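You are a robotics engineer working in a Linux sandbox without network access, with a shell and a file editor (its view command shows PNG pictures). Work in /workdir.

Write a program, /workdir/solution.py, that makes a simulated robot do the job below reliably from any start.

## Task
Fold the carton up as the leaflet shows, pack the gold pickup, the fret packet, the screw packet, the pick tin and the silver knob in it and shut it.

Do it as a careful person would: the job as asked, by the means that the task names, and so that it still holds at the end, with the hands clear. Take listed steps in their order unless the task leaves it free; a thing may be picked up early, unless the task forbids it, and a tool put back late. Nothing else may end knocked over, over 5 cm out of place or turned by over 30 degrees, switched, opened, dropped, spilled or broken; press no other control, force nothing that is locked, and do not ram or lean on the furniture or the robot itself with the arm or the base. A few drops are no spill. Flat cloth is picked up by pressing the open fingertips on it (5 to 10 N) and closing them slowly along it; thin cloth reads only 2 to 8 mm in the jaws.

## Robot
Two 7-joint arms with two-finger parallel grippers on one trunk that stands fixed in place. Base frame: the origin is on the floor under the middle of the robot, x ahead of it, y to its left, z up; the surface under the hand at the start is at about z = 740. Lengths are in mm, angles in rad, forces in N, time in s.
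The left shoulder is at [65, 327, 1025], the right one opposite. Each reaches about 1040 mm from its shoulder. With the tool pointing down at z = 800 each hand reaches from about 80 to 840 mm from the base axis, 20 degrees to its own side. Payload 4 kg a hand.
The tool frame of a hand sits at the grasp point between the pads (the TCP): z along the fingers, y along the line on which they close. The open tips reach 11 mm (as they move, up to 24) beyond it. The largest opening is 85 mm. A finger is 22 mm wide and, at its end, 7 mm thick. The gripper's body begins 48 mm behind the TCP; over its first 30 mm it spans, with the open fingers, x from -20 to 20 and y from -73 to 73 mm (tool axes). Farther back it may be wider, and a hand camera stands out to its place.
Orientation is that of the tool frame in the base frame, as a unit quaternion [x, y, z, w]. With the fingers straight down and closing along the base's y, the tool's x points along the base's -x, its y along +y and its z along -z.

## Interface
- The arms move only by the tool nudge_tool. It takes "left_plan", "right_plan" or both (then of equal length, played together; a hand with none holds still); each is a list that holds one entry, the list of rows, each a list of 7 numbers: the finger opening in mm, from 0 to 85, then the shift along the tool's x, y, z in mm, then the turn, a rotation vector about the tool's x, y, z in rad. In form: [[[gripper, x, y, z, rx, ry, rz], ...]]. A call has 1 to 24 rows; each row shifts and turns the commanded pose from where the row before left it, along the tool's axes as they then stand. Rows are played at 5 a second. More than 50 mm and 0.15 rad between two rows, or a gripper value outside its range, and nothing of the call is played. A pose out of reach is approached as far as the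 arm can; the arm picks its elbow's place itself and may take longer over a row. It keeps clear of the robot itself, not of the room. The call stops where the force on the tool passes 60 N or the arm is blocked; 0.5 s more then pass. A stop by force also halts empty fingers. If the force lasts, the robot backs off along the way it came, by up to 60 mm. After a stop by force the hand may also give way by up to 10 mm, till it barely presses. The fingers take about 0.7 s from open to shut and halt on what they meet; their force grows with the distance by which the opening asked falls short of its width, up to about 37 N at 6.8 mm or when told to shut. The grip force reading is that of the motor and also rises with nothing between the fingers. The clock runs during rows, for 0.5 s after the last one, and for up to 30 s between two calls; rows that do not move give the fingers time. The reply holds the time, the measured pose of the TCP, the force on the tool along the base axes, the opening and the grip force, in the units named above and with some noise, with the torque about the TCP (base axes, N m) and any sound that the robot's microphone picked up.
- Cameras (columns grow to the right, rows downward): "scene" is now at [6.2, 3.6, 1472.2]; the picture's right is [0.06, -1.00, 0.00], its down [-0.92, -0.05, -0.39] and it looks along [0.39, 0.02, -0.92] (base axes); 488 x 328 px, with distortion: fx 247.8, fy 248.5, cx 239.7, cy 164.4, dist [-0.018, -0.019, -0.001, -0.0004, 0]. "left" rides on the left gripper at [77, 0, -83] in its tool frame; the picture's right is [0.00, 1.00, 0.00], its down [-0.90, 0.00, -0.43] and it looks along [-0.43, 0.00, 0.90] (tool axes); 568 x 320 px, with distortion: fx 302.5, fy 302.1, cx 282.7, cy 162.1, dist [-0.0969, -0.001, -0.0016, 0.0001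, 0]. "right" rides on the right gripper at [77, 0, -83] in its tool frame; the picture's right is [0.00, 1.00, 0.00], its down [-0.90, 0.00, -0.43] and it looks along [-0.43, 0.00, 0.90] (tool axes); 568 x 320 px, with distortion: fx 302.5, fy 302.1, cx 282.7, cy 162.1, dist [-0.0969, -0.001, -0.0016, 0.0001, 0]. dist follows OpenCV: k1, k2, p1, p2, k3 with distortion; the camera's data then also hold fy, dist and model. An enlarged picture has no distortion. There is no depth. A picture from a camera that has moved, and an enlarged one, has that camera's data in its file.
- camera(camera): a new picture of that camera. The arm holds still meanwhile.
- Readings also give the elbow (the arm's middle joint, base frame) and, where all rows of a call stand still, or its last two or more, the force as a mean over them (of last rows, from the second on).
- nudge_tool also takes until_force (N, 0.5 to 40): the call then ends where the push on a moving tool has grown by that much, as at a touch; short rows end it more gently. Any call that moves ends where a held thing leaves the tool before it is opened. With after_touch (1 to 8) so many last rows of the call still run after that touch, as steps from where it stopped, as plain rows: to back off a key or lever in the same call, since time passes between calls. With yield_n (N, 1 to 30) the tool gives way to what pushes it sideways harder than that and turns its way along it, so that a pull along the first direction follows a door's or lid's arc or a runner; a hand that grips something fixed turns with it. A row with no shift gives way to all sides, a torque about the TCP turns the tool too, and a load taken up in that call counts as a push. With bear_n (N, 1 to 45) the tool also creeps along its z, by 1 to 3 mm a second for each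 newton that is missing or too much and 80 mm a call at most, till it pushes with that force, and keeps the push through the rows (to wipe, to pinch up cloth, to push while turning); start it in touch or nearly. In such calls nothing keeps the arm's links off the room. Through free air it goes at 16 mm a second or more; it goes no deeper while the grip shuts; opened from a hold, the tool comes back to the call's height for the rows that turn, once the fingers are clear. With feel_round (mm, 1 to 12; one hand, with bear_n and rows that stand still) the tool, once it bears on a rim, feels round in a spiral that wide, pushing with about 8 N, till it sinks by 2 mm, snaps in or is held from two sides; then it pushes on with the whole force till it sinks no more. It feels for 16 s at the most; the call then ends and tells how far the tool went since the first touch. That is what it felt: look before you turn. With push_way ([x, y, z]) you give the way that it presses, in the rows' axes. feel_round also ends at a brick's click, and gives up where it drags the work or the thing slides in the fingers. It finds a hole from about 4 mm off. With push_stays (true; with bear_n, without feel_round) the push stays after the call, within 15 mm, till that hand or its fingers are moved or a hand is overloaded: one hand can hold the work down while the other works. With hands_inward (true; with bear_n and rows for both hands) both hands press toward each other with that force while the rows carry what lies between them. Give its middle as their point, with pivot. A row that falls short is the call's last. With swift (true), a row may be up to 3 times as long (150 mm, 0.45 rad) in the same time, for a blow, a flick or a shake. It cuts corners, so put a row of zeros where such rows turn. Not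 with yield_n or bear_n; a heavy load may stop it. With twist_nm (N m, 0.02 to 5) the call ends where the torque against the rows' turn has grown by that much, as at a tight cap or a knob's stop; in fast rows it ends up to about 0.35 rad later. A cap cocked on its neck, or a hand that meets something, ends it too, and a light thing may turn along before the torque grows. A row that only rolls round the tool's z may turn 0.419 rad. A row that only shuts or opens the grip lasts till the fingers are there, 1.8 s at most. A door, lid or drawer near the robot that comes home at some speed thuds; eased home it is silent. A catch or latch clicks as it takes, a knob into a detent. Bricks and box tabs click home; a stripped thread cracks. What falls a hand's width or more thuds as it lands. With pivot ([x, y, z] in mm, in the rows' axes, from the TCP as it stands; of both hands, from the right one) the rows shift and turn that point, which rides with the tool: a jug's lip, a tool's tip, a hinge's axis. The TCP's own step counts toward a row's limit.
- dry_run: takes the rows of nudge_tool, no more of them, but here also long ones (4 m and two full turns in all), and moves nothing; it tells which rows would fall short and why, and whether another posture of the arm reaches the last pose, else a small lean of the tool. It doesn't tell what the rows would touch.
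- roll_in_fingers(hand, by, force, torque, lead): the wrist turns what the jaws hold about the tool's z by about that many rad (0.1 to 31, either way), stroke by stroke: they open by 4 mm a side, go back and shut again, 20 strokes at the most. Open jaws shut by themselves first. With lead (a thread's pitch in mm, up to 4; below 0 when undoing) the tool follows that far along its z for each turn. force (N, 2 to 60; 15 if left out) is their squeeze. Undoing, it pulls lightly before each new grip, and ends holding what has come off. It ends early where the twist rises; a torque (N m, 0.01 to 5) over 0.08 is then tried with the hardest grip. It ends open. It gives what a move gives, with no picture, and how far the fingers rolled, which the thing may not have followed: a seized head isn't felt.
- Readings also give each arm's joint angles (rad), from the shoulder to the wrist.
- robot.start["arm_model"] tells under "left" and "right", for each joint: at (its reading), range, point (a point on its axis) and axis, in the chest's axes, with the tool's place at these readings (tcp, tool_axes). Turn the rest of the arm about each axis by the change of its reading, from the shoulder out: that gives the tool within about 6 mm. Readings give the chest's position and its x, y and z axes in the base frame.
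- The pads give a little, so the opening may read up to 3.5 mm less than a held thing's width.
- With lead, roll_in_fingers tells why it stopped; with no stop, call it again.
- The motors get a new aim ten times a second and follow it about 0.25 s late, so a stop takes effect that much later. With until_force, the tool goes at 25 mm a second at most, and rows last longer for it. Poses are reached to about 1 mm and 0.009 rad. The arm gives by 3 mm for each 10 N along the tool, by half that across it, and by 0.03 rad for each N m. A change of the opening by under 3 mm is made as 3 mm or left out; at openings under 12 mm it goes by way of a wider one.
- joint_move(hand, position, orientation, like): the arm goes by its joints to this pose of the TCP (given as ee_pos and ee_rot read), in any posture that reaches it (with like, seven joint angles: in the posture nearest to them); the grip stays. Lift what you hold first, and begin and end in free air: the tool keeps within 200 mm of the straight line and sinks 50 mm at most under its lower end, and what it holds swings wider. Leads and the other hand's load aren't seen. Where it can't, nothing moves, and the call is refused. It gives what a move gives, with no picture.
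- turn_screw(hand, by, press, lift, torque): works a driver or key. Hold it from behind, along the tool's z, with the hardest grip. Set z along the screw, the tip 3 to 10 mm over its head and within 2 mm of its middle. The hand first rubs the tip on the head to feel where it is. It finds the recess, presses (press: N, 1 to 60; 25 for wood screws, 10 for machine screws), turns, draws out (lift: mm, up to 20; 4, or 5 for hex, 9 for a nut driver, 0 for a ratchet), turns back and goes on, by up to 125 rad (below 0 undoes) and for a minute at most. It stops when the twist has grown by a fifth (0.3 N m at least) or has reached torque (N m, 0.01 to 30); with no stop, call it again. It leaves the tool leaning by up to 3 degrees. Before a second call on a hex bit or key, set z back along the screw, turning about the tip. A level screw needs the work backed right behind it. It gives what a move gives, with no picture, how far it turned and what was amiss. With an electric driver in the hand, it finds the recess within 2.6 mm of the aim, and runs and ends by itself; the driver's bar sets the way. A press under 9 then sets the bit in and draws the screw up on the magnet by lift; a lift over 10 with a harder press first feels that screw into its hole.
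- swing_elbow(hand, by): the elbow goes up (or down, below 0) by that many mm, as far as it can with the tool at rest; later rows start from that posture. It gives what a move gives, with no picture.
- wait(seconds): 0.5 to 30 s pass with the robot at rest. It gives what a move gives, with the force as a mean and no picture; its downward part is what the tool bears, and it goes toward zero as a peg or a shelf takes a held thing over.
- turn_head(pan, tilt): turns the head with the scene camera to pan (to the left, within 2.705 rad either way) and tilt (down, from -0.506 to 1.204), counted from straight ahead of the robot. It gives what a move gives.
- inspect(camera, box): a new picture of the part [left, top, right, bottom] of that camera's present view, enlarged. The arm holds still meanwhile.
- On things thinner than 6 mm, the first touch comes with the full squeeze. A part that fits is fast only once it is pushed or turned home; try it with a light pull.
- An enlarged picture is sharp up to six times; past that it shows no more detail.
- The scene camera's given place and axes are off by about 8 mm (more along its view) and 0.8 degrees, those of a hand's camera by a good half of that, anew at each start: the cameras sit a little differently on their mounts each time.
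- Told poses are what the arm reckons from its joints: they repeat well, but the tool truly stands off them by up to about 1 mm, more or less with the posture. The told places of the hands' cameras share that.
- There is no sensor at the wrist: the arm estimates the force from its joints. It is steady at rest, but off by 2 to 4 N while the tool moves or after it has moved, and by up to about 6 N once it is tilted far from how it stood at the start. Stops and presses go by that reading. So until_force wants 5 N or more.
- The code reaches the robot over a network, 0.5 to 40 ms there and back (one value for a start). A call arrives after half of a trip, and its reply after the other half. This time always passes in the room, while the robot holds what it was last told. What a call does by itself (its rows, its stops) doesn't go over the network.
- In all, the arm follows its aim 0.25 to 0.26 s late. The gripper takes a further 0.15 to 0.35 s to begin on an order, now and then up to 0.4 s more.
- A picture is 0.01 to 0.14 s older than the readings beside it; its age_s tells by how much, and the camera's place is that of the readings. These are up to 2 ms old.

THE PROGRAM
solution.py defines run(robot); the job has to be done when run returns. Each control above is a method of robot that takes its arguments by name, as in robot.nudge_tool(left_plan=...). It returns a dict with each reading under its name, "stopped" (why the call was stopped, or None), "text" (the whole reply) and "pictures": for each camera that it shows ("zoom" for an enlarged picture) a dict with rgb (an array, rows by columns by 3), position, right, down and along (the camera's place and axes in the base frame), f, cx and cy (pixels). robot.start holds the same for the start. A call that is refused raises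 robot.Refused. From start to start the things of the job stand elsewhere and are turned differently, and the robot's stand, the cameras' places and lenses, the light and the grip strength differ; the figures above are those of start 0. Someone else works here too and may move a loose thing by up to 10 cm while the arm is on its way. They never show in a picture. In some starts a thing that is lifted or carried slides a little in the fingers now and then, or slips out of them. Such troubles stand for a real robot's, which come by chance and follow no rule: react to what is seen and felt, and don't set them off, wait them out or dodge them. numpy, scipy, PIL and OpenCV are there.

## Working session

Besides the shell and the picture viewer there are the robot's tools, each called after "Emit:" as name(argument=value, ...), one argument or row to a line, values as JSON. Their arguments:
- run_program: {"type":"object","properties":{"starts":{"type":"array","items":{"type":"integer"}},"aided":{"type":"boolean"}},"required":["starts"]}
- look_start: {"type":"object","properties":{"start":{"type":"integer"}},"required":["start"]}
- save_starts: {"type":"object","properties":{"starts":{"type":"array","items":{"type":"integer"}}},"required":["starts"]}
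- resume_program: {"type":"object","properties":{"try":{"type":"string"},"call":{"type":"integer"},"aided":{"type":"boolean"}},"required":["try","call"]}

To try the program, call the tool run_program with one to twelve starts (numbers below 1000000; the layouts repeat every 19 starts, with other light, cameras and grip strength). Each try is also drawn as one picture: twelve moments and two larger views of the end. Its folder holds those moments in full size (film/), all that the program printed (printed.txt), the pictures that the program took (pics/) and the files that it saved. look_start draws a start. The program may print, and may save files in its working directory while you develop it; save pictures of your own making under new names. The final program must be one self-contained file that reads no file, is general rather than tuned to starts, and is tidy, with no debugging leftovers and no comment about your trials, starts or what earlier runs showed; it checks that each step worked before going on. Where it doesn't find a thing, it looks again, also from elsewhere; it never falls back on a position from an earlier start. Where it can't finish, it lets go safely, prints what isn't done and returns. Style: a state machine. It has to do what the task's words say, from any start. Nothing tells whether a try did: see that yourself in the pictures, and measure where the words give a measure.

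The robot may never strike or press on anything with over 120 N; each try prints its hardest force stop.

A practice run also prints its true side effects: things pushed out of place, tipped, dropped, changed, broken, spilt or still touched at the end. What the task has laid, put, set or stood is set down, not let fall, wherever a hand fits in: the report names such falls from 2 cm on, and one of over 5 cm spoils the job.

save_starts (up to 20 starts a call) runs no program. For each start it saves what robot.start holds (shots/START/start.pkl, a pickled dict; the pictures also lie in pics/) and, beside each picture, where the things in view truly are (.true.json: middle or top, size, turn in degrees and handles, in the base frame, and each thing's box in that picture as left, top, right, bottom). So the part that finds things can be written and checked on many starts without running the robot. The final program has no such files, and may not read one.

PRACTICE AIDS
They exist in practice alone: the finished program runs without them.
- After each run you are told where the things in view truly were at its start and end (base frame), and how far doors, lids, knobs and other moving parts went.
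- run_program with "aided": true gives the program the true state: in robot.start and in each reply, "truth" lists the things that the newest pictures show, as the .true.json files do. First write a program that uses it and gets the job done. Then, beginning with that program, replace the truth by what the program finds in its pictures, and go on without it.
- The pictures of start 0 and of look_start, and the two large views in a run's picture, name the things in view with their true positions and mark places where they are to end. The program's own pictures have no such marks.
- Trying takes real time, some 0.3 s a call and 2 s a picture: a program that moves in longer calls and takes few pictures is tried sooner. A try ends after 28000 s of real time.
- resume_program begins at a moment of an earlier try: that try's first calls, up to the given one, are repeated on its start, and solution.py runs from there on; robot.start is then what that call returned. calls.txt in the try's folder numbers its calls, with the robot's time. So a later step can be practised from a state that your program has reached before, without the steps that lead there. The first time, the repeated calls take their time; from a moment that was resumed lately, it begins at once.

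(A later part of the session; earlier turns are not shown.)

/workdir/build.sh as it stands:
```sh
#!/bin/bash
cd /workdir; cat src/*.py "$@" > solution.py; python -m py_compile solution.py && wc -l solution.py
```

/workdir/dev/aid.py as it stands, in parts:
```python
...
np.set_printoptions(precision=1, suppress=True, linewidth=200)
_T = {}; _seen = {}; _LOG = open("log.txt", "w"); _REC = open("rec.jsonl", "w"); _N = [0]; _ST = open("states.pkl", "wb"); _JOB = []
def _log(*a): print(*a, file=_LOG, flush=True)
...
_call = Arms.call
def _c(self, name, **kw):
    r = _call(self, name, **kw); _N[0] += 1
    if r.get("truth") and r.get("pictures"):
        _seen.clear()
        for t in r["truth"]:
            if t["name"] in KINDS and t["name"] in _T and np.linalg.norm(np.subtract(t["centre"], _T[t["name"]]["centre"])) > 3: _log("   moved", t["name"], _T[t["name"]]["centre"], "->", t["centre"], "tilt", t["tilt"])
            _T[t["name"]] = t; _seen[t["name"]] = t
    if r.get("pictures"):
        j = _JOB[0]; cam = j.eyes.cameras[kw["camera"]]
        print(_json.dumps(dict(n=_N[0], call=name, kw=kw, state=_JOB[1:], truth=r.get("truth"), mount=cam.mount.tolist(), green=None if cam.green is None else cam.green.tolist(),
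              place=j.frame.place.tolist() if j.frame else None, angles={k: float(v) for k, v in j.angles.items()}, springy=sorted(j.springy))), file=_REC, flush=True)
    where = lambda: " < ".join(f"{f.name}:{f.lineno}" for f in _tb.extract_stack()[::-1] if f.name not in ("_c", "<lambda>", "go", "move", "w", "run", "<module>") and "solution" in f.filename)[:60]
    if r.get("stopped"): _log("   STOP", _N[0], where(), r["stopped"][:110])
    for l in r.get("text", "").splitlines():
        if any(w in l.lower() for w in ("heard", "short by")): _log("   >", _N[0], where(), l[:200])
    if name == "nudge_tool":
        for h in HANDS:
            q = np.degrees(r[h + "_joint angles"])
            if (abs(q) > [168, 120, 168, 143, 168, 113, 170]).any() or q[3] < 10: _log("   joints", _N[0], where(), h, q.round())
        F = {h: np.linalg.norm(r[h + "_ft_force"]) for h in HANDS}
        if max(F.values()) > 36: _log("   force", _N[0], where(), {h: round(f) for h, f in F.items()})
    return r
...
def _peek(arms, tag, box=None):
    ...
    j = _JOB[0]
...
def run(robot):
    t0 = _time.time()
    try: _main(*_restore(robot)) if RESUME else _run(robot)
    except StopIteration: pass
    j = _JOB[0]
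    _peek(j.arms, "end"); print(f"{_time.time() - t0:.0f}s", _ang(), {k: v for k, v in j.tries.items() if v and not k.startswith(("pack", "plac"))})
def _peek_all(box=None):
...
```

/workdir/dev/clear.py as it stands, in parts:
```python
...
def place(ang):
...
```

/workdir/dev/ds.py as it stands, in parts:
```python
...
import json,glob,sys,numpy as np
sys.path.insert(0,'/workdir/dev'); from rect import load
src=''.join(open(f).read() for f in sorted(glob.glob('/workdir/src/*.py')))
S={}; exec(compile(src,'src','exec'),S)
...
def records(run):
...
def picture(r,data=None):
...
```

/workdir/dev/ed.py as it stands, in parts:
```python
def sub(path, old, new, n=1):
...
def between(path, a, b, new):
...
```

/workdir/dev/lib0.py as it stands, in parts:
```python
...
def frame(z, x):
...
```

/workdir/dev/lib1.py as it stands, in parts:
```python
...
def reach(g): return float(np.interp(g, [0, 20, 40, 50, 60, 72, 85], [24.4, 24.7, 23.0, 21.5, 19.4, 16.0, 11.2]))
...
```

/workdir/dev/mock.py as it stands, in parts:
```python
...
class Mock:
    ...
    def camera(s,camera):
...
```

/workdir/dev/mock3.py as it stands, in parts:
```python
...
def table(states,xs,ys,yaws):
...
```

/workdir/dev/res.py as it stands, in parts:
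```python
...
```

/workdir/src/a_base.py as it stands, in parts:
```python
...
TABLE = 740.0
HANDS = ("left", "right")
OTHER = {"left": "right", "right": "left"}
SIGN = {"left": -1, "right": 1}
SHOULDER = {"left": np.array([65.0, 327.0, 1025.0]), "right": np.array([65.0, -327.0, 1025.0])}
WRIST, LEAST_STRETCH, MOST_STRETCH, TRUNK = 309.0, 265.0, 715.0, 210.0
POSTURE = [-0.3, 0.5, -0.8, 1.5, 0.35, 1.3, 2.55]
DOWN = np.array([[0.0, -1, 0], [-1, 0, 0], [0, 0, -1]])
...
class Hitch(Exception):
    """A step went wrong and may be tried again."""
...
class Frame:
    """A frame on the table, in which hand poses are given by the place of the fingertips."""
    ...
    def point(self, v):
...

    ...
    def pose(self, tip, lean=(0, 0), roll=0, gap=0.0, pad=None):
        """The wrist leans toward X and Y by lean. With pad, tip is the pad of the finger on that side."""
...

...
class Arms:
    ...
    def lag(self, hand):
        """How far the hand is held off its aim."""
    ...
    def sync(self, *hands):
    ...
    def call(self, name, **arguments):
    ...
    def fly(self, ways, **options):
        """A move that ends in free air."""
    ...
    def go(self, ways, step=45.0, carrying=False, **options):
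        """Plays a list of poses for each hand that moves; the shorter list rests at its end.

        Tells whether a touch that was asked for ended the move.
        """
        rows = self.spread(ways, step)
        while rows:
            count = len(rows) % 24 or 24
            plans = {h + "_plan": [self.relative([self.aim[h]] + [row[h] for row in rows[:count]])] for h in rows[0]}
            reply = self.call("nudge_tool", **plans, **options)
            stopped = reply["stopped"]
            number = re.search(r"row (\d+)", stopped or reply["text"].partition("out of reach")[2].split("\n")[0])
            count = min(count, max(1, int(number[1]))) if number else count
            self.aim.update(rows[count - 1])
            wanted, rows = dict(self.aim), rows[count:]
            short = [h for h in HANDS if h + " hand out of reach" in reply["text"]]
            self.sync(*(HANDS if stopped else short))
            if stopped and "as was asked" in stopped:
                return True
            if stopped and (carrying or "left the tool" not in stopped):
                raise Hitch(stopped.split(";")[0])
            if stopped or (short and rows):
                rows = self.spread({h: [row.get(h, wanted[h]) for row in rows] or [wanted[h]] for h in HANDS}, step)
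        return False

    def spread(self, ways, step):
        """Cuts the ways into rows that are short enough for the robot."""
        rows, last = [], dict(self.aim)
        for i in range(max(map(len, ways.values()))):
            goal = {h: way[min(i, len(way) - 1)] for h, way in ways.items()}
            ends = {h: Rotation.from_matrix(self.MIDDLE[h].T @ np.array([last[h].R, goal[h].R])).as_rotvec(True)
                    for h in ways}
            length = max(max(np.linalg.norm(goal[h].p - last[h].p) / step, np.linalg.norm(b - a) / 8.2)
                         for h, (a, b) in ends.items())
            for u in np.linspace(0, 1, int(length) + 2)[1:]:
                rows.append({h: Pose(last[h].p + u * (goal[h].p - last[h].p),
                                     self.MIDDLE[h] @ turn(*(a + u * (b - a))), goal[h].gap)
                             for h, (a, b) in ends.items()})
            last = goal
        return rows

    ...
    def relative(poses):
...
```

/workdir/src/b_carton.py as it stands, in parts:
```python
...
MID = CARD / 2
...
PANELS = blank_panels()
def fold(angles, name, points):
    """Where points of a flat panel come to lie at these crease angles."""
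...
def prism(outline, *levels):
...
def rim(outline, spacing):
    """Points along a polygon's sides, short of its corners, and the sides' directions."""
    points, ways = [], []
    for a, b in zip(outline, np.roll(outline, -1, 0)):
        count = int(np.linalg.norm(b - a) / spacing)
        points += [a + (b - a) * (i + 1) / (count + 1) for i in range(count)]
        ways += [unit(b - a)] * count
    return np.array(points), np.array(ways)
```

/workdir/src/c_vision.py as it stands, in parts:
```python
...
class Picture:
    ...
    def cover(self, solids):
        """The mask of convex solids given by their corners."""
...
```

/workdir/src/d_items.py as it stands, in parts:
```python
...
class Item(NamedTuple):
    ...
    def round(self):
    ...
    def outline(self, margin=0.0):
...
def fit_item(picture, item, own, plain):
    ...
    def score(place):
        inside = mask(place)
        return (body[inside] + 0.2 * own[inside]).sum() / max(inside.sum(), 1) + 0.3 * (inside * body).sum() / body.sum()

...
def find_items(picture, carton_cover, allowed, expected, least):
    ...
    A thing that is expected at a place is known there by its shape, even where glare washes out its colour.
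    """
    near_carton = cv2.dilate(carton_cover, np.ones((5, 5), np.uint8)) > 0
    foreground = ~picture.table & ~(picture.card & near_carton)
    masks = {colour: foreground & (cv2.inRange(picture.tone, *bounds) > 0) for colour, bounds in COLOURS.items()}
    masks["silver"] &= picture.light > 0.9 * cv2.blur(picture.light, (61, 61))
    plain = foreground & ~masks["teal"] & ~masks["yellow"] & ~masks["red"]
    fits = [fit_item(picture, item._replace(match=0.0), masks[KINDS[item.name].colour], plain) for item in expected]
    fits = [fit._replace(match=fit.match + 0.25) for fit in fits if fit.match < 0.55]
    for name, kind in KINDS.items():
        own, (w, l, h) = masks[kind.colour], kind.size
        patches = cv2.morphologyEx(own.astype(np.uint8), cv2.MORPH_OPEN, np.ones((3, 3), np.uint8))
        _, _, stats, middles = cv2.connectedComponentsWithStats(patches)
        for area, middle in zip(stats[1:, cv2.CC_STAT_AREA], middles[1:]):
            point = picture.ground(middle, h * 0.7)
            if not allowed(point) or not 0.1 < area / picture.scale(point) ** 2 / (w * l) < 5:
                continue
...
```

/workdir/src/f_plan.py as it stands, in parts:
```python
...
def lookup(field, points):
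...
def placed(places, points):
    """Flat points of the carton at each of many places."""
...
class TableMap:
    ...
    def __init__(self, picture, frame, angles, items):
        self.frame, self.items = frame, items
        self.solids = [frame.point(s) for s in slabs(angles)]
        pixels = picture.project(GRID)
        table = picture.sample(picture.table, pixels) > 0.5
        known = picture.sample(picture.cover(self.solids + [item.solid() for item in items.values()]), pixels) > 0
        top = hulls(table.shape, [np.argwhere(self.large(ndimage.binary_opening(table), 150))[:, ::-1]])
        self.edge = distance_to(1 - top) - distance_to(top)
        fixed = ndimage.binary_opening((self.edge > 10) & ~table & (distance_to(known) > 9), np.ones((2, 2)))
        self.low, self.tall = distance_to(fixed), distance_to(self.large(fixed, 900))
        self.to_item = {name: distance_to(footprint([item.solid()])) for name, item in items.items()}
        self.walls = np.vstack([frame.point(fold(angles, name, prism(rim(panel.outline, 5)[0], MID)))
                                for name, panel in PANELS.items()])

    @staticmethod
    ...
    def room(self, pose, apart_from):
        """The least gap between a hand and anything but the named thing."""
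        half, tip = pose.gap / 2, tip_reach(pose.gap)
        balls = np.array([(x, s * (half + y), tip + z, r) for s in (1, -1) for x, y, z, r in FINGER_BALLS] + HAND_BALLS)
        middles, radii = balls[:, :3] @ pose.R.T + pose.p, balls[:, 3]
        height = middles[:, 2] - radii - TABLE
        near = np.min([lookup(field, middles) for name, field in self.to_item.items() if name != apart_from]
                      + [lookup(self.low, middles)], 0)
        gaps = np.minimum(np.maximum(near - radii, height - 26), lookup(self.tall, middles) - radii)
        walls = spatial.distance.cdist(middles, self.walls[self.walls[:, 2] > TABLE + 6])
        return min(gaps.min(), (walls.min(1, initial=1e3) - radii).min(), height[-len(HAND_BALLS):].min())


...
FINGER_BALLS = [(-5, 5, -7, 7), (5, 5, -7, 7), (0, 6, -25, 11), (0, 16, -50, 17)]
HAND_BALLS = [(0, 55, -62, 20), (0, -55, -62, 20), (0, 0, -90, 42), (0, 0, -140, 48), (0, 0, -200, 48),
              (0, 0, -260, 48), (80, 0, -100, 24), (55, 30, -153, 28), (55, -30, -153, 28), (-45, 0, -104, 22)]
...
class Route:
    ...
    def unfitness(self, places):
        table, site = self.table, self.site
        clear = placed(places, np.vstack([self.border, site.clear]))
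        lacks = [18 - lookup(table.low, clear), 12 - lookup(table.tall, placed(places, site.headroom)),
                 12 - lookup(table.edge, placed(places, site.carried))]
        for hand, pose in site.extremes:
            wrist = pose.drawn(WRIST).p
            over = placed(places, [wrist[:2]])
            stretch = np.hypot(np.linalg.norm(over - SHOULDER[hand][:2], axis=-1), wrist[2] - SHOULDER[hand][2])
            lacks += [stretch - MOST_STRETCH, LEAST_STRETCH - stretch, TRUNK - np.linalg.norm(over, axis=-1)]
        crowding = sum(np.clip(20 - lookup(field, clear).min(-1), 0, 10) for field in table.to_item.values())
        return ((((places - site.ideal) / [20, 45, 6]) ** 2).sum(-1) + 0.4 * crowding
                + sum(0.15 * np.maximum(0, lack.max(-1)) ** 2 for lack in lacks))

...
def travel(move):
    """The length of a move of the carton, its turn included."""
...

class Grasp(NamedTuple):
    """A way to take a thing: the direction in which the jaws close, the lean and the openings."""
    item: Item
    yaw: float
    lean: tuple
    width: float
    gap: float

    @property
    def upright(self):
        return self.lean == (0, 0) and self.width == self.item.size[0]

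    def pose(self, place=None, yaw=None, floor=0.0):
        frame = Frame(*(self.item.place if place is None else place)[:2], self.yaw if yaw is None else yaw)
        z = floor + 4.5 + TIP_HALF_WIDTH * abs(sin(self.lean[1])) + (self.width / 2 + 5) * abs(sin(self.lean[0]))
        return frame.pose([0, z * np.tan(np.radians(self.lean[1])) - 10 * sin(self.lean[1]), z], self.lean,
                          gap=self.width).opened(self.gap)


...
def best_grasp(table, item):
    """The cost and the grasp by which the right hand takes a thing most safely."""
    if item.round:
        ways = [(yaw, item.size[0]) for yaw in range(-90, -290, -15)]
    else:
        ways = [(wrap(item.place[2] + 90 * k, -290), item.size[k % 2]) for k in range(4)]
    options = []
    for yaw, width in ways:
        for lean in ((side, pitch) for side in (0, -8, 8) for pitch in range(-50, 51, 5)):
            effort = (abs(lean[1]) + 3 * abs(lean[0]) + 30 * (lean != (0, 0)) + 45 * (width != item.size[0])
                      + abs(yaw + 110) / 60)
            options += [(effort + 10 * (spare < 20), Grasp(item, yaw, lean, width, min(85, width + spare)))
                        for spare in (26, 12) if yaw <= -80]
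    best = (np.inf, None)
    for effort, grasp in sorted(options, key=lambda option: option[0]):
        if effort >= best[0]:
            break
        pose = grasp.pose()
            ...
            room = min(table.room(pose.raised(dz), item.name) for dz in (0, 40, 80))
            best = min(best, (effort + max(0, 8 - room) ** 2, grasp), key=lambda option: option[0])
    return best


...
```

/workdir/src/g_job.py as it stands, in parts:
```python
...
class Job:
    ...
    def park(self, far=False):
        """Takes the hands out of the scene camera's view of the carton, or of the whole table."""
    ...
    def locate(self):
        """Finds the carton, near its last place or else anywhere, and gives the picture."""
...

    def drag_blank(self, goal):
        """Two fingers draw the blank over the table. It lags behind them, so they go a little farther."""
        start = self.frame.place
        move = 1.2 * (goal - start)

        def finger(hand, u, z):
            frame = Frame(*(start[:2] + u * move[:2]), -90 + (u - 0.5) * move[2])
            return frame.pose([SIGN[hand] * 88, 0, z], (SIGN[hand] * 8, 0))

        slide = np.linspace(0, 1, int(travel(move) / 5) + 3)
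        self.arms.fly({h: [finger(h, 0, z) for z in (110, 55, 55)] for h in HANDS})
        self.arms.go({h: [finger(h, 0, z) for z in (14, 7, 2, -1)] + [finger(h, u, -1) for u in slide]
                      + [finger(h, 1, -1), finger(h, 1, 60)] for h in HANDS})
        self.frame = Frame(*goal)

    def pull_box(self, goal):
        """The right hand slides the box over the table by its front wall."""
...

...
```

View /workdir/tmp/m.png

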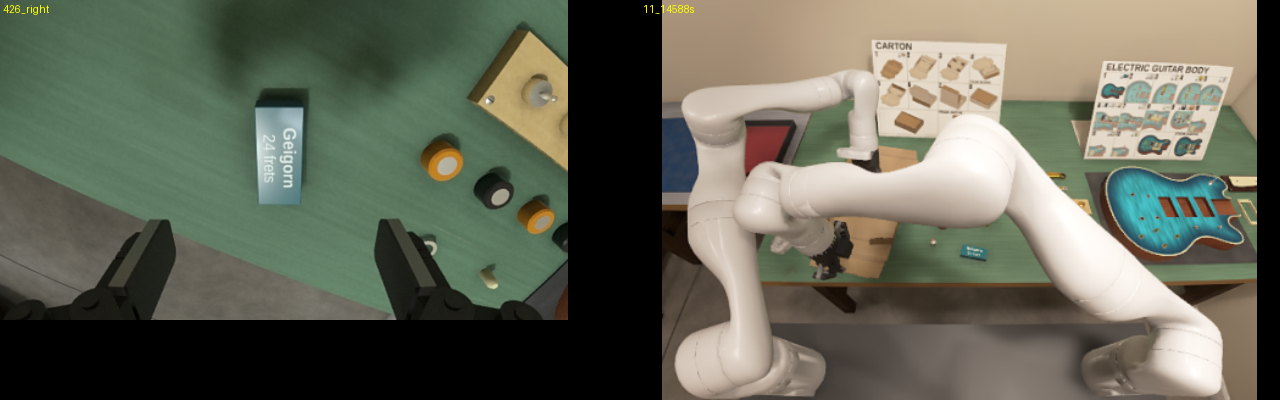

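```bash
cd /workdir; python - <<'EOF'
import sys; sys.path.insert(0,'/workdir/dev')
from ed import *
between('A', '        rows = self.spread(ways, step)\n', '    def spread(', '''        rows = self.spread(ways, step)
        for _ in range(len(rows) // 24 + 7):
            count = len(rows) % 24 or 24
            plans = {h + "_plan": [self.relative([self.aim[h]] + [row[h] for row in rows[:count]])] for h in rows[0]}
            reply = self.call("nudge_tool", **plans, **options)
            stopped = reply["stopped"]
            short = re.search(r"(left|right) hand out of reach.*", reply["text"])
            number = re.search(r"row (\\d+)", stopped or (short[0] if short else ""))
            count = min(count, max(1, int(number[1]))) if number else count
            self.aim.update(rows[count - 1])
            wanted, rows = dict(self.aim), rows[count:]
            self.sync(*(HANDS if stopped else [short[1]] if short else []))
            if stopped and "as was asked" in stopped:
                return True
            if stopped and (carrying or "left the tool" not in stopped):
                raise Hitch(stopped.split(";")[0])
            if stopped or (short and (rows or np.linalg.norm(wanted[short[1]].p - self.aim[short[1]].p) > 8)):
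                rows = self.spread({h: [row.get(h, wanted[h]) for row in rows] or [wanted[h]] for h in HANDS}, step)
            if not rows:
                return False
        raise Hitch("a pose is out of reach")

''')
sub('F', '''            lacks += [stretch - MOST_STRETCH, LEAST_STRETCH - stretch, TRUNK - np.linalg.norm(over, axis=-1)]
''', '''            lacks += [stretch - MOST_STRETCH, LEAST_STRETCH - stretch, TRUNK - np.linalg.norm(over, axis=-1),
                      UPPER_ARM - np.linalg.norm(over - SHOULDER[OTHER[hand]][:2], axis=-1)]
''')
sub('A', 'WRIST, LEAST_STRETCH, MOST_STRETCH, TRUNK = 309.0, 265.0, 715.0, 210.0\n', '''WRIST, LEAST_STRETCH, MOST_STRETCH = 309.0, 265.0, 715.0
TRUNK, UPPER_ARM = 210.0, 190.0  # how far a wrist keeps from the robot's axis and from the other shoulder
''')
sub('F', '''        balls = np.array([(x, s * (half + y), tip + z, r) for s in (1, -1) for x, y, z, r in FINGER_BALLS] + HAND_BALLS)
''', '''        between = [(0, y, tip - 7, 7) for y in np.linspace(-half, half, 9)]
        fingers = [(x, s * (half + y), tip + z, r) for s in (1, -1) for x, y, z, r in FINGER_BALLS]
        balls = np.array(between + fingers + HAND_BALLS)
''')
sub('F', '''        self.walls = np.vstack([frame.point(fold(angles, name, prism(rim(panel.outline, 5)[0], MID)))
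                                for name, panel in PANELS.items()])
''', '''        walls = np.vstack([frame.point(fold(angles, name, prism(spread_over(panel.outline, 5), MID)))
                           for name, panel in PANELS.items()])
        self.walls = spatial.KDTree(np.vstack([walls[walls[:, 2] > TABLE + 6], [0, 0, 0]]))
''')
sub('F', '''        walls = spatial.distance.cdist(middles, self.walls[self.walls[:, 2] > TABLE + 6])
        return min(gaps.min(), (walls.min(1, initial=1e3) - radii).min(), height[-len(HAND_BALLS):].min())
''', '''        return min(gaps.min(), (self.walls.query(middles)[0] - radii).min(), height[-len(HAND_BALLS):].min())
''')
sub('B', '''    return np.array(points), np.array(ways)
''', '''    return np.array(points), np.array(ways)


def spread_over(outline, spacing):
    """Points all over a convex polygon."""
    grid = np.mgrid[tuple(slice(a, b, spacing) for a, b in zip(outline.min(0), outline.max(0)))].reshape(2, -1).T
    return np.vstack([rim(outline, spacing)[0], grid[spatial.Delaunay(outline).find_simplex(grid) >= 0]])
''')
sub('F', 'best = min(best, (effort + max(0, 8 - room) ** 2, grasp)', 'best = min(best, (effort + max(0, 8 - room) ** 2 + 300 * (room < -4), grasp)')
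sub('D', '0.3 * (inside * body).sum() / body.sum()', '0.3 * body[inside].sum() / (body.sum() + 1)')
s=open('/workdir/dev/aid.py').read()
s=s.replace('''    r = _call(self, name, **kw); _N[0] += 1
''','''    if _time.time() - _T0 > 2400 or _N[0] > 1200: raise StopIteration
    r = _call(self, name, **kw); _N[0] += 1
''').replace('_T = {};','_T0 = _time.time(); _T = {};').replace('''    _peek(j.arms, "end"); print''','''    globals()["_T0"] = _time.time(); _N[0] = min(_N[0], 1190)
    _peek(j.arms, "end"); print''').replace("(abs(q) > [168, 120, 168, 143, 168, 113, 170]).any() or q[3] < 10","((abs(q) > [168, 120, 168, 143, 168, 113, 170]).any() or q[3] < 10) and r[h + '_ee_pos'][2] < 1050")
open('/workdir/dev/aid.py','w').write(s)
EOF
cat > dev/t12.py <<'EOF'
from ds import *
import cv2
np.set_printoptions(precision=2,suppress=True)
R=records('/workdir/runs/056_start42'); r=[r for r in R if r['kw']['camera']=='right'][-1]
p=picture(r); F=S['Frame'](*r['place']); cover=p.cover([F.point(s) for s in S['slabs'](r['angles'])])
it=S['Item']('fret packet',np.array([736.6,-208.7,161.]),S['KINDS']['fret packet'].size)
f=S['find_items'](p,cover,lambda q:True,[it],-3); print({n:(i.place,round(i.match,2)) for n,i in f.items()})
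print(p.camera.green, p.tone[100:200:12,280], p.tone[60:100:8,280], p.tone[150,230:260:6])
cv2.imwrite('/workdir/tmp/m.png',np.dstack([p.table*255,p.card*255,cover*255]).astype(np.uint8))
EOF
cd dev; python t12.py
```

```text
{'silver knob': (array([ 912.43, -218.85,    0.  ]), -0.1), 'screw packet': (array([ 904.09, -313.5 ,   37.  ]), -0.15), 'gold pickup': (array([ 856.96, -267.46,   40.  ]), -0.38)}
[0.28 0.23] [[ 0.11 -0.1 ]
 [-0.11 -0.27]
 [-0.11 -0.26]
 [-0.12 -0.24]
 [-0.13 -0.24]
 [-0.2  -0.21]
 [-0.09 -0.23]
 [-0.06 -0.24]
 [-0.   -0.25]] [[-0.02  0.03]
 [-0.02  0.01]
 [-0.01  0.  ]
 [-0.01  0.  ]
 [-0.02  0.08]] [[-0.03 -0.03]
 [-0.03 -0.02]
 [-0.03 -0.03]
 [-0.03 -0.03]
 [-0.02 -0.07]]
```

```bash
cd /workdir; python - <<'EOF'
import sys; sys.path.insert(0,'/workdir/dev')
from ed import *
sub('D', 'fits = [fit._replace(match=fit.match + 0.25) for fit in fits if fit.match < 0.55]', 'fits = [fit._replace(match=fit.match + np.clip(0.6 - fit.match, 0, 0.25)) for fit in fits]')
EOF
(cd dev; python t12.py | head -1); cat > dev/x7.py <<'EOF'
def _drag(j, move, z, lean, pace):
    start = j.frame.place; move = np.array(move, float)
    def finger(hand, u, z):
        frame = Frame(*(start[:2] + u * move[:2]), -90 + (u - 0.5) * move[2])
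        return frame.pose([SIGN[hand] * 88, 0, z], (SIGN[hand] * lean, 0))
    slide = np.linspace(0, 1, int(travel(move) / pace) + 3)
    j.arms.fly({h: [finger(h, 0, q) for q in (110, 55, 55)] for h in HANDS})
    j.arms.go({h: [finger(h, 0, q) for q in (14, 7, 2, z)] + [finger(h, u, z) for u in slide] for h in HANDS})
    F = [(j.arms.reply[h + "_ft_force"], j.arms.lag(h)) for h in HANDS]
    j.arms.go({h: [finger(h, 1, z), finger(h, 1, 60)] for h in HANDS})
    j.frame = Frame(*(start + 0.5 * move)); j.park(far=True); j.locate()
    _log("   DRAG", move, z, lean, pace, "->", j.frame.place - start, np.array(F).ravel())
def _main(j, state):
    j.locate()
    for z, lean, pace in ((-1, 8, 5), (-5, 8, 5), (-9, 8, 5), (-5, 8, 10)):
        for move in ((-25, 0, -10), (25, 0, 10)):
            _drag(j, move, z, lean, pace)
EOF
python dev/res.py runs/056_start51 49 dev/x7.py
```

```text
{'fret packet': (array([ 736.6, -212.7,  163. ]), np.float64(0.6)), 'silver knob': (array([ 912.43, -218.85,    0.  ]), -0.1), 'screw packet': (array([ 904.09, -313.5 ,   37.  ]), -0.15), 'gold pickup': (array([ 856.96, -267.46,   40.  ]), -0.38)}
1839 solution.py
place_blank {}
```

Emit:
resume_program(
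  try="056_start51",
  call=49,
  aided=true,
)

```text
start 51: the program ran to its end; ended at 197 s after 47 calls; force stops 0; side effects: none; picture: runs/057_start51/film.png
truly, at the start (base frame, mm): carton middle [514.0, 103.0, 741.0], turned -39.0 degrees; gold pickup middle [610.0, -132.0, 751.0], turned 9.0 degrees; carton inside top [515.0, 104.0, 743.0], turned -39.0 degrees; fret packet middle [696.0, -16.0, 749.0], turned -71.0 degrees; screw packet middle [847.0, -117.0, 750.0], turned -176.0 degrees; pick tin middle [799.0, 61.0, 748.0], turned 49.0 degrees; silver knob middle [810.0, -52.0, 750.0], turned 28.0 degrees; carton back wall middle [572.0, 175.0, 741.0], turned to -0.0 degrees (shut 90.0, open 0.0); carton left back ear middle [474.0, 253.0, 741.0], turned to 0.0 degrees (shut 90.0, open 0.0); carton left side middle [416.0, 181.0, 741.0], turned to 0.0 degrees (shut 90.0, open 0.0); carton lid middle [627.0, 244.0, 741.0], turned to -0.0 degrees (shut 90.0, open 0.0); carton left lid wing middle [539.0, 318.0, 741.0], turned to 0.0 degrees (shut 90.0, open 0.0); carton front wall middle [456.0, 30.0, 741.0], turned to -0.0 degrees (shut 90.0, open 0.0); carton left front ear middle [357.0, 107.0, 741.0], turned to -0.0 degrees (shut 90.0, open 0.0); carton right back ear middle [669.0, 97.0, 741.0], turned to 0.0 degrees (shut 90.0, open 0.0); carton right side middle [612.0, 25.0, 741.0], turned to 0.0 degrees (shut 90.0, open 0.0)
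truly, at the end (base frame, mm): carton middle [521.0, 158.0, 741.0], turned -60.0 degrees; gold pickup middle [610.0, -132.0, 751.0], turned 9.0 degrees; carton inside top [523.0, 159.0, 743.0], turned -60.0 degrees; fret packet middle [696.0, -16.0, 749.0], turned -71.0 degrees; screw packet middle [847.0, -117.0, 750.0], turned -176.0 degrees; pick tin middle [799.0, 61.0, 748.0], turned 49.0 degrees; silver knob middle [810.0, -52.0, 750.0], turned 28.0 degrees; care case middle [407.0, 583.0, 756.0], turned -45.0 degrees; carton left side middle [458.0, 266.0, 742.0], turned to 0.1 degrees (shut 90.0, open 0.0); carton left front ear middle [376.0, 218.0, 742.0], turned to 0.0 degrees (shut 90.0, open 0.0); carton left back ear middle [538.0, 312.0, 742.0], turned to 0.3 degrees (shut 90.0, open 0.0)
truly, parts that move: carton back wall turns from 90 (shut) to 0 (open) degrees: -0 at the start, -0 to 0.1 on the way, 0.1 at the end; carton left back ear turns from 90 (shut) to 0 (open) degrees: 0 at the start, 0 to 0.3 on the way, 0.3 at the end; carton left side turns from 90 (shut) to 0 (open) degrees: 0 at the start, 0 to 0.2 on the way, 0.1 at the end; carton lid turns from 90 (shut) to 0 (open) degrees: -0 at the start, -0 to -0 on the way, -0 at the end; carton left lid wing turns from 90 (shut) to 0 (open) degrees: 0 at the start, 0 to 0 on the way, 0 at the end; carton front wall turns from 90 (shut) to 0 (open) degrees: -0 at the start, -0 to 0.1 on the way, 0 at the end; carton left front ear turns from 90 (shut) to 0 (open) degrees: -0 at the start, -0 to -0 on the way, 0 at the end; carton right back ear turns from 90 (shut) to 0 (open) degrees: 0 at the start, 0 to 0.1 on the way, 0.1 at the end
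164s  {}
```

```bash
cd /workdir; ./lg 057 | grep -E "DRAG|STOP|trim" | cut -c1-220
```

```text
   DRAG [-25.   0. -10.] -1 8 5 -> [-11.7   0.2  -2.8] [ 1.1  0.4  8.8  3.   0.2  3.7  2.7 -0.6  5.1  3.6 -0.4  3. ]
   DRAG [25.  0. 10.] -1 8 5 -> [16.1 -1.3  4.3] [-4.7  1.5 10.3 -0.7 -0.4  3.5 -3.4 -2.   7.2 -0.6  0.3  2.8]
   DRAG [-25.   0. -10.] -5 8 5 -> [-8.5 -0.3 -1.7] [ 3.7  1.  14.   4.7  0.2  7.6  4.4 -0.7  8.7  5.3  0.1  6.9]
   trim 74 right [-2.9 -0.2  1.2]
   DRAG [25.  0. 10.] -5 8 5 -> [16.6 -0.9  4.5] [-7.5  2.5 19.4 -0.7 -0.2  7.2 -5.7  0.7 10.8 -3.3  2.1  6.6]
   DRAG [-25.   0. -10.] -9 8 5 -> [-3.7  0.  -0.2] [ 7.2  0.7 22.7  8.3  0.4 11.3  7.4  0.1 13.5  9.1  0.5 10.7]
   DRAG [25.  0. 10.] -9 8 5 -> [17.8 -0.7  5. ] [-8.5  4.5 24.1 -0.6 -0.3 11.1 -8.8 -0.1 16.4 -4.1  3.1 10.4]
   DRAG [-25.   0. -10.] -5 8 10 -> [-9.3  0.3 -2.2] [ 3.1 -0.1 14.5  5.4 -0.5  7.5  3.9 -1.   8.2  5.8 -0.6  6.8]
   DRAG [25.  0. 10.] -5 8 10 -> [17.8 -1.5  5.2] [-8.   3.8 17.3 -1.1 -0.2  7.3 -8.3 -0.8 12.4 -3.4  2.3  6.3]
```

```bash
cd /workdir; python - <<'EOF'
import sys; sys.path.insert(0,'/workdir/dev')
from ed import *
sub('F', '''class Grasp(NamedTuple):''', '''def drag_points(table, goal):
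    """Where on the blank the left and the right finger best draw it to a place.

    A finger grips card only a little better than the table does, and the table holds a panel by its corners.
    """
    places = np.array([table.frame.place, goal])
    points = np.clip([panel.outline.mean(0) for panel in PANELS.values()], [-120, -140], [120, 260])
    at = placed(places, points)
    drive = np.linalg.norm(at[1] - at[0], axis=1)
    drag = np.array([np.linalg.norm(np.subtract(*placed(places, panel.outline)), axis=1).mean() for panel in PANELS.values()])
    lack = {}
    for hand in HANDS:
        stretch = np.linalg.norm(at - SHOULDER[hand][:2], axis=-1)
        lack[hand] = np.clip([stretch - 640, LEAST_STRETCH + 20 - stretch, 290 - at[..., 0], 25 - lookup(table.edge, at),
                              110 - lookup(table.tall, at), 0.2 * (stretch - 450)], 0, None).max(1).sum(0)
    apart = at[:, :, None] - at[:, None]
    crowding = np.clip([130 - apart[..., 1], 200 - np.linalg.norm(apart, axis=-1)], 0, None).max(1).sum(0)
    cost = (drag[:, None] + drag) / (drive[:, None] + drive + 1e-6) + (lack["left"][:, None] + lack["right"] + 3 * crowding) / 300
    return dict(zip(HANDS, points[list(np.unravel_index(cost.argmin(), cost.shape))]))


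class Grasp(NamedTuple):''')
between('G', '    def drag_blank(', '    def pull_box(', '''    def drag_blank(self, goal):
        """Two fingers draw the blank over the table. The arms give, so they go a little farther."""
        start, points = self.frame.place, drag_points(self.table, goal)
        move = (goal - start) * (1.05 + 3 / max(5, travel(goal - start)))

        def finger(hand, u, z):
            x, y = placed(start + u * move, [points[hand]])[0]
            return Frame(x, y, -90 + (u - 0.5) * move[2]).pose([0, 0, z], (SIGN[hand] * 8, 0))

        slide = np.linspace(0, 1, int(travel(move) / 5) + 3)
        self.arms.fly({h: [finger(h, 0, z) for z in (110, 55, 55)] for h in HANDS})
        self.arms.go({h: [finger(h, 0, z) for z in (14, 7, 2, -1)] + [finger(h, u, -1) for u in slide]
                      + [finger(h, 1, -1), finger(h, 1, 60)] for h in HANDS})
        self.frame = Frame(*goal)

''')
s=open('/workdir/dev/aid.py').read()
s+='''_dp = drag_points
def drag_points(table, goal):
    r = _dp(table, goal); _log("   drag", goal - table.frame.place, *r.values()); return r
'''
open('/workdir/dev/aid.py','w').write(s)
EOF
echo 'STOP_AT = ("calibrate",)' > dev/x7.py; ./build.sh dev/aid.py dev/x7.py
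```

```text
1845 solution.py
```

Emit:
run_program(
  starts=[51,38,54,56],
  aided=true,
)

```text
start 51: the program ran to its end; ended at 60 s after 39 calls; force stops 0; side effects: none; picture: runs/058_start51/film.png
truly, at the start (base frame, mm): carton middle [514.0, 103.0, 741.0], turned -39.0 degrees; gold pickup middle [610.0, -132.0, 751.0], turned 9.0 degrees; carton inside top [515.0, 104.0, 743.0], turned -39.0 degrees; fret packet middle [696.0, -16.0, 749.0], turned -71.0 degrees; screw packet middle [847.0, -117.0, 750.0], turned -176.0 degrees; pick tin middle [799.0, 61.0, 748.0], turned 49.0 degrees; silver knob middle [810.0, -52.0, 750.0], turned 28.0 degrees; carton back wall middle [572.0, 175.0, 741.0], turned to -0.0 degrees (shut 90.0, open 0.0); carton left back ear middle [474.0, 253.0, 741.0], turned to 0.0 degrees (shut 90.0, open 0.0); carton left side middle [416.0, 181.0, 741.0], turned to 0.0 degrees (shut 90.0, open 0.0); carton lid middle [627.0, 244.0, 741.0], turned to -0.0 degrees (shut 90.0, open 0.0); carton left lid wing middle [539.0, 318.0, 741.0], turned to 0.0 degrees (shut 90.0, open 0.0); carton front wall middle [456.0, 30.0, 741.0], turned to -0.0 degrees (shut 90.0, open 0.0); carton left front ear middle [357.0, 107.0, 741.0], turned to -0.0 degrees (shut 90.0, open 0.0); carton right back ear middle [669.0, 97.0, 741.0], turned to 0.0 degrees (shut 90.0, open 0.0); carton right side middle [612.0, 25.0, 741.0], turned to 0.0 degrees (shut 90.0, open 0.0)
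truly, at the end (base frame, mm): carton middle [466.0, 164.0, 742.0], turned -87.0 degrees; gold pickup middle [610.0, -132.0, 751.0], turned 9.0 degrees; carton inside top [468.0, 164.0, 743.0], turned -87.0 degrees; fret packet middle [696.0, -16.0, 749.0], turned -71.0 degrees; screw packet middle [847.0, -117.0, 750.0], turned -176.0 degrees; pick tin middle [799.0, 61.0, 748.0], turned 49.0 degrees; silver knob middle [810.0, -52.0, 750.0], turned 28.0 degrees; care case middle [407.0, 583.0, 756.0], turned -45.0 degrees; carton left front ear middle [365.0, 285.0, 742.0], turned to 0.0 degrees (shut 90.0, open 0.0); carton left side middle [460.0, 289.0, 742.0], turned to -0.0 degrees (shut 90.0, open 0.0); carton inner wall middle [320.0, 157.0, 742.0], turned to -0.0 degrees (shut 90.0, open 0.0); carton wall top middle [347.0, 158.0, 742.0], turned to 0.4 degrees (shut 90.0, open 0.0); carton left back ear middle [552.0, 293.0, 742.0], turned to -0.0 degrees (shut 90.0, open 0.0); carton front wall middle [373.0, 160.0, 742.0], turned to 0.0 degrees (shut 90.0, open 0.0)
truly, parts that move: carton back wall turns from 90 (shut) to 0 (open) degrees: -0 at the start, -0.1 to -0 on the way, -0 at the end; carton left back ear turns from 90 (shut) to 0 (open) degrees: 0 at the start, 0 to 0 on the way, -0 at the end; carton left side turns from 90 (shut) to 0 (open) degrees: 0 at the start, 0 to 0 on the way, -0 at the end; carton lid turns from 90 (shut) to 0 (open) degrees: -0 at the start, -0 to -0 on the way, -0 at the end; carton left lid wing turns from 90 (shut) to 0 (open) degrees: 0 at the start, 0 to 0 on the way, 0 at the end; carton front wall turns from 90 (shut) to 0 (open) degrees: -0 at the start, -0 to -0 on the way, 0 at the end; carton left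 front ear turns from 90 (shut) to 0 (open) degrees: -0 at the start, -0 to -0 on the way, 0 at the end; carton right back ear turns from 90 (shut) to 0 (open) degrees: 0 at the start, 0 to 0 on the way, 0 at the end
115s  {}

start 38: the program ran to its end; ended at 120 s after 66 calls; force stops 0; side effects: none; picture: runs/058_start38/film.png
truly, at the start (base frame, mm): carton middle [385.0, 260.0, 741.0], turned -110.0 degrees; gold pickup middle [607.0, -20.0, 751.0], turned 160.0 degrees; carton inside top [386.0, 259.0, 743.0], turned -110.0 degrees; fret packet middle [343.0, -54.0, 749.0], turned -101.0 degrees; screw packet middle [458.0, -96.0, 750.0], turned 148.0 degrees; pick tin middle [441.0, 31.0, 748.0], turned -151.0 degrees; silver knob middle [373.0, 57.0, 750.0], turned -70.0 degrees; thumbwheel post middle [490.0, -244.0, 760.0], turned -90.0 degrees; thumbwheel post middle [490.0, -288.0, 760.0], turned -90.0 degrees; amber volume knob middle [420.0, -225.0, 748.0], turned -90.0 degrees; knurled gold stud middle [490.0, -332.0, 756.0], turned -90.0 degrees; black tone knob middle [420.0, -281.0, 748.0], turned -90.0 degrees; saddle bridge middle [560.0, -310.0, 746.0], turned 0.0 degrees; gold tailpiece middle [612.0, -310.0, 747.0], turned 0.0 degrees; carton left back ear middle [515.0, 345.0, 741.0], turned to 0.0 degrees (shut 90.0, open 0.0); carton left side middle [428.0, 377.0, 741.0], turned to 0.0 degrees (shut 90.0, open 0.0)
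truly, at the end (base frame, mm): carton middle [452.0, 184.0, 742.0], turned -91.0 degrees; gold pickup middle [607.0, -20.0, 751.0], turned 160.0 degrees; carton inside top [454.0, 184.0, 743.0], turned -91.0 degrees; fret packet middle [343.0, -54.0, 749.0], turned -101.0 degrees; screw packet middle [458.0, -96.0, 750.0], turned 148.0 degrees; pick tin middle [555.0, -99.0, 748.0], turned -151.0 degrees; silver knob middle [390.0, -136.0, 750.0], turned -69.0 degrees; switch tip middle [350.0, -350.0, 749.0], turned -90.0 degrees; black tone knob middle [420.0, -393.0, 748.0], turned -90.0 degrees; carton left front ear middle [359.0, 310.0, 742.0], turned to 0.0 degrees (shut 90.0, open 0.0); amber volume knob middle [420.0, -337.0, 748.0], turned -90.0 degrees; knurled gold stud middle [490.0, -376.0, 756.0], turned -90.0 degrees; knurled switch nut middle [350.0, -270.0, 743.0], turned -90.0 degrees; knurled gold stud middle [490.0, -332.0, 756.0], turned -90.0 degrees; black tone knob middle [420.0, -281.0, 748.0], turned -90.0 degrees; carton left side middle [454.0, 309.0, 742.0], turned to 0.0 degrees (shut 90.0, open 0.0)
truly, parts that move: carton left back ear turns from 90 (shut) to 0 (open) degrees: 0 at the start, 0 to 0.1 on the way, 0.1 at the end; carton left side turns from 90 (shut) to 0 (open) degrees: 0 at the start, 0 to 0 on the way, 0 at the end; carton left front ear turns from 90 (shut) to 0 (open) degrees: -0 at the start, -0 to -0 on the way, 0 at the end; carton inner wall turns from 90 (shut) to 0 (open) degrees: -0 at the start, -0 to -0 on the way, -0 at the end; carton wall top turns from 90 (shut) to 0 (open) degrees: -0 at the start, -0 to -0 on the way, -0 at the end; carton front wall turns from 90 (shut) to 0 (open) degrees: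 -0 at the start, -0 to 0.1 on the way, 0.1 at the end; carton right back ear turns from 90 (shut) to 0 (open) degrees: 0 at the start, 0 to 0.2 on the way, 0.2 at the end; carton right lid wing turns from 90 (shut) to 0 (open) degrees: 0 at the start, 0 to 0 on the way, 0 at the end
203s  {}

start 54: the program ran to its end; ended at 92 s after 55 calls; force stops 0; side effects: none; picture: runs/058_start54/film.png
truly, at the start (base frame, mm): carton middle [528.0, 75.0, 741.0], turned -178.0 degrees; gold pickup middle [260.0, 4.0, 751.0], turned -32.0 degrees; carton inside top [528.0, 73.0, 743.0], turned -178.0 degrees; fret packet middle [293.0, -329.0, 749.0], turned 144.0 degrees; screw packet middle [322.0, -158.0, 750.0], turned 55.0 degrees; pick tin middle [484.0, -284.0, 748.0], turned 23.0 degrees; silver knob middle [409.0, -280.0, 750.0], turned -110.0 degrees; carton right side middle [402.0, 72.0, 741.0], turned to 0.0 degrees (shut 90.0, open 0.0); carton right back ear middle [405.0, -21.0, 741.0], turned to 0.0 degrees (shut 90.0, open 0.0); carton back wall middle [530.0, -18.0, 741.0], turned to -0.0 degrees (shut 90.0, open 0.0); carton right front ear middle [400.0, 166.0, 741.0], turned to -0.0 degrees (shut 90.0, open 0.0); carton right lid wing middle [418.0, -111.0, 741.0], turned to 0.0 degrees (shut 90.0, open 0.0); carton front wall middle [525.0, 168.0, 741.0], turned to -0.0 degrees (shut 90.0, open 0.0); carton lid middle [532.0, -105.0, 741.0], turned to -0.0 degrees (shut 90.0, open 0.0); carton wall top middle [524.0, 195.0, 741.0], turned to -0.0 degrees (shut 90.0, open 0.0); thumbwheel post middle [440.0, -444.0, 760.0], turned -90.0 degrees
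truly, at the end (base frame, mm): carton middle [452.0, 150.0, 742.0], turned -92.0 degrees; gold pickup middle [260.0, 4.0, 751.0], turned -32.0 degrees; carton inside top [454.0, 150.0, 743.0], turned -92.0 degrees; fret packet middle [293.0, -329.0, 749.0], turned 144.0 degrees; screw packet middle [322.0, -158.0, 750.0], turned 55.0 degrees; pick tin middle [484.0, -284.0, 748.0], turned 23.0 degrees; silver knob middle [409.0, -280.0, 750.0], turned -110.0 degrees; knurled switch nut middle [300.0, -470.0, 743.0], turned -90.0 degrees; amber volume knob middle [370.0, -425.0, 748.0], turned -90.0 degrees; black tone knob middle [370.0, -481.0, 748.0], turned -90.0 degrees; switch tip middle [300.0, -550.0, 749.0], turned -90.0 degrees; amber volume knob middle [370.0, -537.0, 748.0], turned -90.0 degrees; thumbwheel post middle [440.0, -444.0, 760.0], turned -90.0 degrees; thumbwheel post middle [440.0, -488.0, 760.0], turned -90.0 degrees; knurled gold stud middle [440.0, -532.0, 756.0], turned -90.0 degrees; black tone knob middle [370.0, -593.0, 748.0], turned -90.0 degrees
truly, parts that move: carton right side turns from 90 (shut) to 0 (open) degrees: 0 at the start, 0 to 0.1 on the way, 0 at the end; carton right back ear turns from 90 (shut) to 0 (open) degrees: 0 at the start, 0 to 0 on the way, 0 at the end; carton back wall turns from 90 (shut) to 0 (open) degrees: -0 at the start, -0 to -0 on the way, -0 at the end; carton right front ear turns from 90 (shut) to 0 (open) degrees: -0 at the start, -0 to 0.1 on the way, 0 at the end; carton right lid wing turns from 90 (shut) to 0 (open) degrees: 0 at the start, 0 to 0.2 on the way, 0.2 at the end; carton front wall turns from 90 (shut) to 0 (open) degrees: -0 at the start, -0 to 0.1 on the way, 0.1 at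 the end; carton lid turns from 90 (shut) to 0 (open) degrees: -0 at the start, -0 to -0 on the way, 0 at the end; carton wall top turns from 90 (shut) to 0 (open) degrees: -0 at the start, -0 to 0.6 on the way, 0.6 at the end
181s  {}

start 56: the program ran to its end; ended at 79 s after 47 calls; force stops 0; side effects: none; picture: runs/058_start56/film.png
truly, at the start (base frame, mm): carton middle [547.0, 183.0, 741.0], turned -25.0 degrees; gold pickup middle [644.0, -69.0, 751.0], turned 32.0 degrees; carton inside top [547.0, 185.0, 743.0], turned -25.0 degrees; fret packet middle [760.0, 56.0, 749.0], turned -83.0 degrees; screw packet middle [765.0, -172.0, 750.0], turned -66.0 degrees; pick tin middle [722.0, -22.0, 748.0], turned 94.0 degrees; silver knob middle [566.0, -53.0, 750.0], turned 161.0 degrees; carton left side middle [433.0, 236.0, 741.0], turned to 0.0 degrees (shut 90.0, open 0.0); carton back wall middle [586.0, 267.0, 741.0], turned to -0.0 degrees (shut 90.0, open 0.0); carton front wall middle [507.0, 99.0, 741.0], turned to -0.0 degrees (shut 90.0, open 0.0); carton left back ear middle [473.0, 320.0, 741.0], turned to 0.0 degrees (shut 90.0, open 0.0); carton left front ear middle [393.0, 150.0, 741.0], turned to -0.0 degrees (shut 90.0, open 0.0); carton wall top middle [496.0, 75.0, 741.0], turned to -0.0 degrees (shut 90.0, open 0.0); carton inner wall middle [485.0, 51.0, 741.0], turned to -0.0 degrees (shut 90.0, open 0.0); carton right side middle [660.0, 130.0, 741.0], turned to 0.0 degrees (shut 90.0, open 0.0); carton lid middle [623.0, 346.0, 741.0], turned to -0.0 degrees (shut 90.0, open 0.0)
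truly, at the end (base frame, mm): carton middle [460.0, 217.0, 742.0], turned -89.0 degrees; gold pickup middle [644.0, -69.0, 751.0], turned 32.0 degrees; carton inside top [462.0, 217.0, 743.0], turned -89.0 degrees; fret packet middle [760.0, 56.0, 749.0], turned -83.0 degrees; screw packet middle [765.0, -172.0, 750.0], turned -66.0 degrees; pick tin middle [722.0, -22.0, 748.0], turned 94.0 degrees; silver knob middle [566.0, -53.0, 750.0], turned 161.0 degrees; carton left front ear middle [363.0, 340.0, 742.0], turned to 0.0 degrees (shut 90.0, open 0.0); care case middle [407.0, 654.0, 756.0], turned -45.0 degrees; carton left side middle [458.0, 342.0, 742.0], turned to -0.0 degrees (shut 90.0, open 0.0); carton inner wall middle [314.0, 214.0, 742.0], turned to 0.1 degrees (shut 90.0, open 0.0); carton wall top middle [341.0, 214.0, 742.0], turned to -0.1 degrees (shut 90.0, open 0.0); carton front wall middle [368.0, 215.0, 742.0], turned to 0.1 degrees (shut 90.0, open 0.0); carton left back ear middle [550.0, 343.0, 742.0], turned to 0.1 degrees (shut 90.0, open 0.0)
truly, parts that move: carton left side turns from 90 (shut) to 0 (open) degrees: 0 at the start, 0 to 0.1 on the way, -0 at the end; carton back wall turns from 90 (shut) to 0 (open) degrees: -0 at the start, -0 to -0 on the way, 0 at the end; carton front wall turns from 90 (shut) to 0 (open) degrees: -0 at the start, -0 to 0.1 on the way, 0.1 at the end; carton left back ear turns from 90 (shut) to 0 (open) degrees: 0 at the start, 0 to 0.1 on the way, 0.1 at the end; carton left front ear turns from 90 (shut) to 0 (open) degrees: -0 at the start, -0 to -0 on the way, 0 at the end; carton wall top turns from 90 (shut) to 0 (open) degrees: -0 at the start, -0.1 to -0 on the way, -0.1 at the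 end; carton inner wall turns from 90 (shut) to 0 (open) degrees: -0 at the start, -0 to 0.1 on the way, 0.1 at the end; carton right side turns from 90 (shut) to 0 (open) degrees: 0 at the start, 0 to 0 on the way, -0 at the end
162s  {}
```

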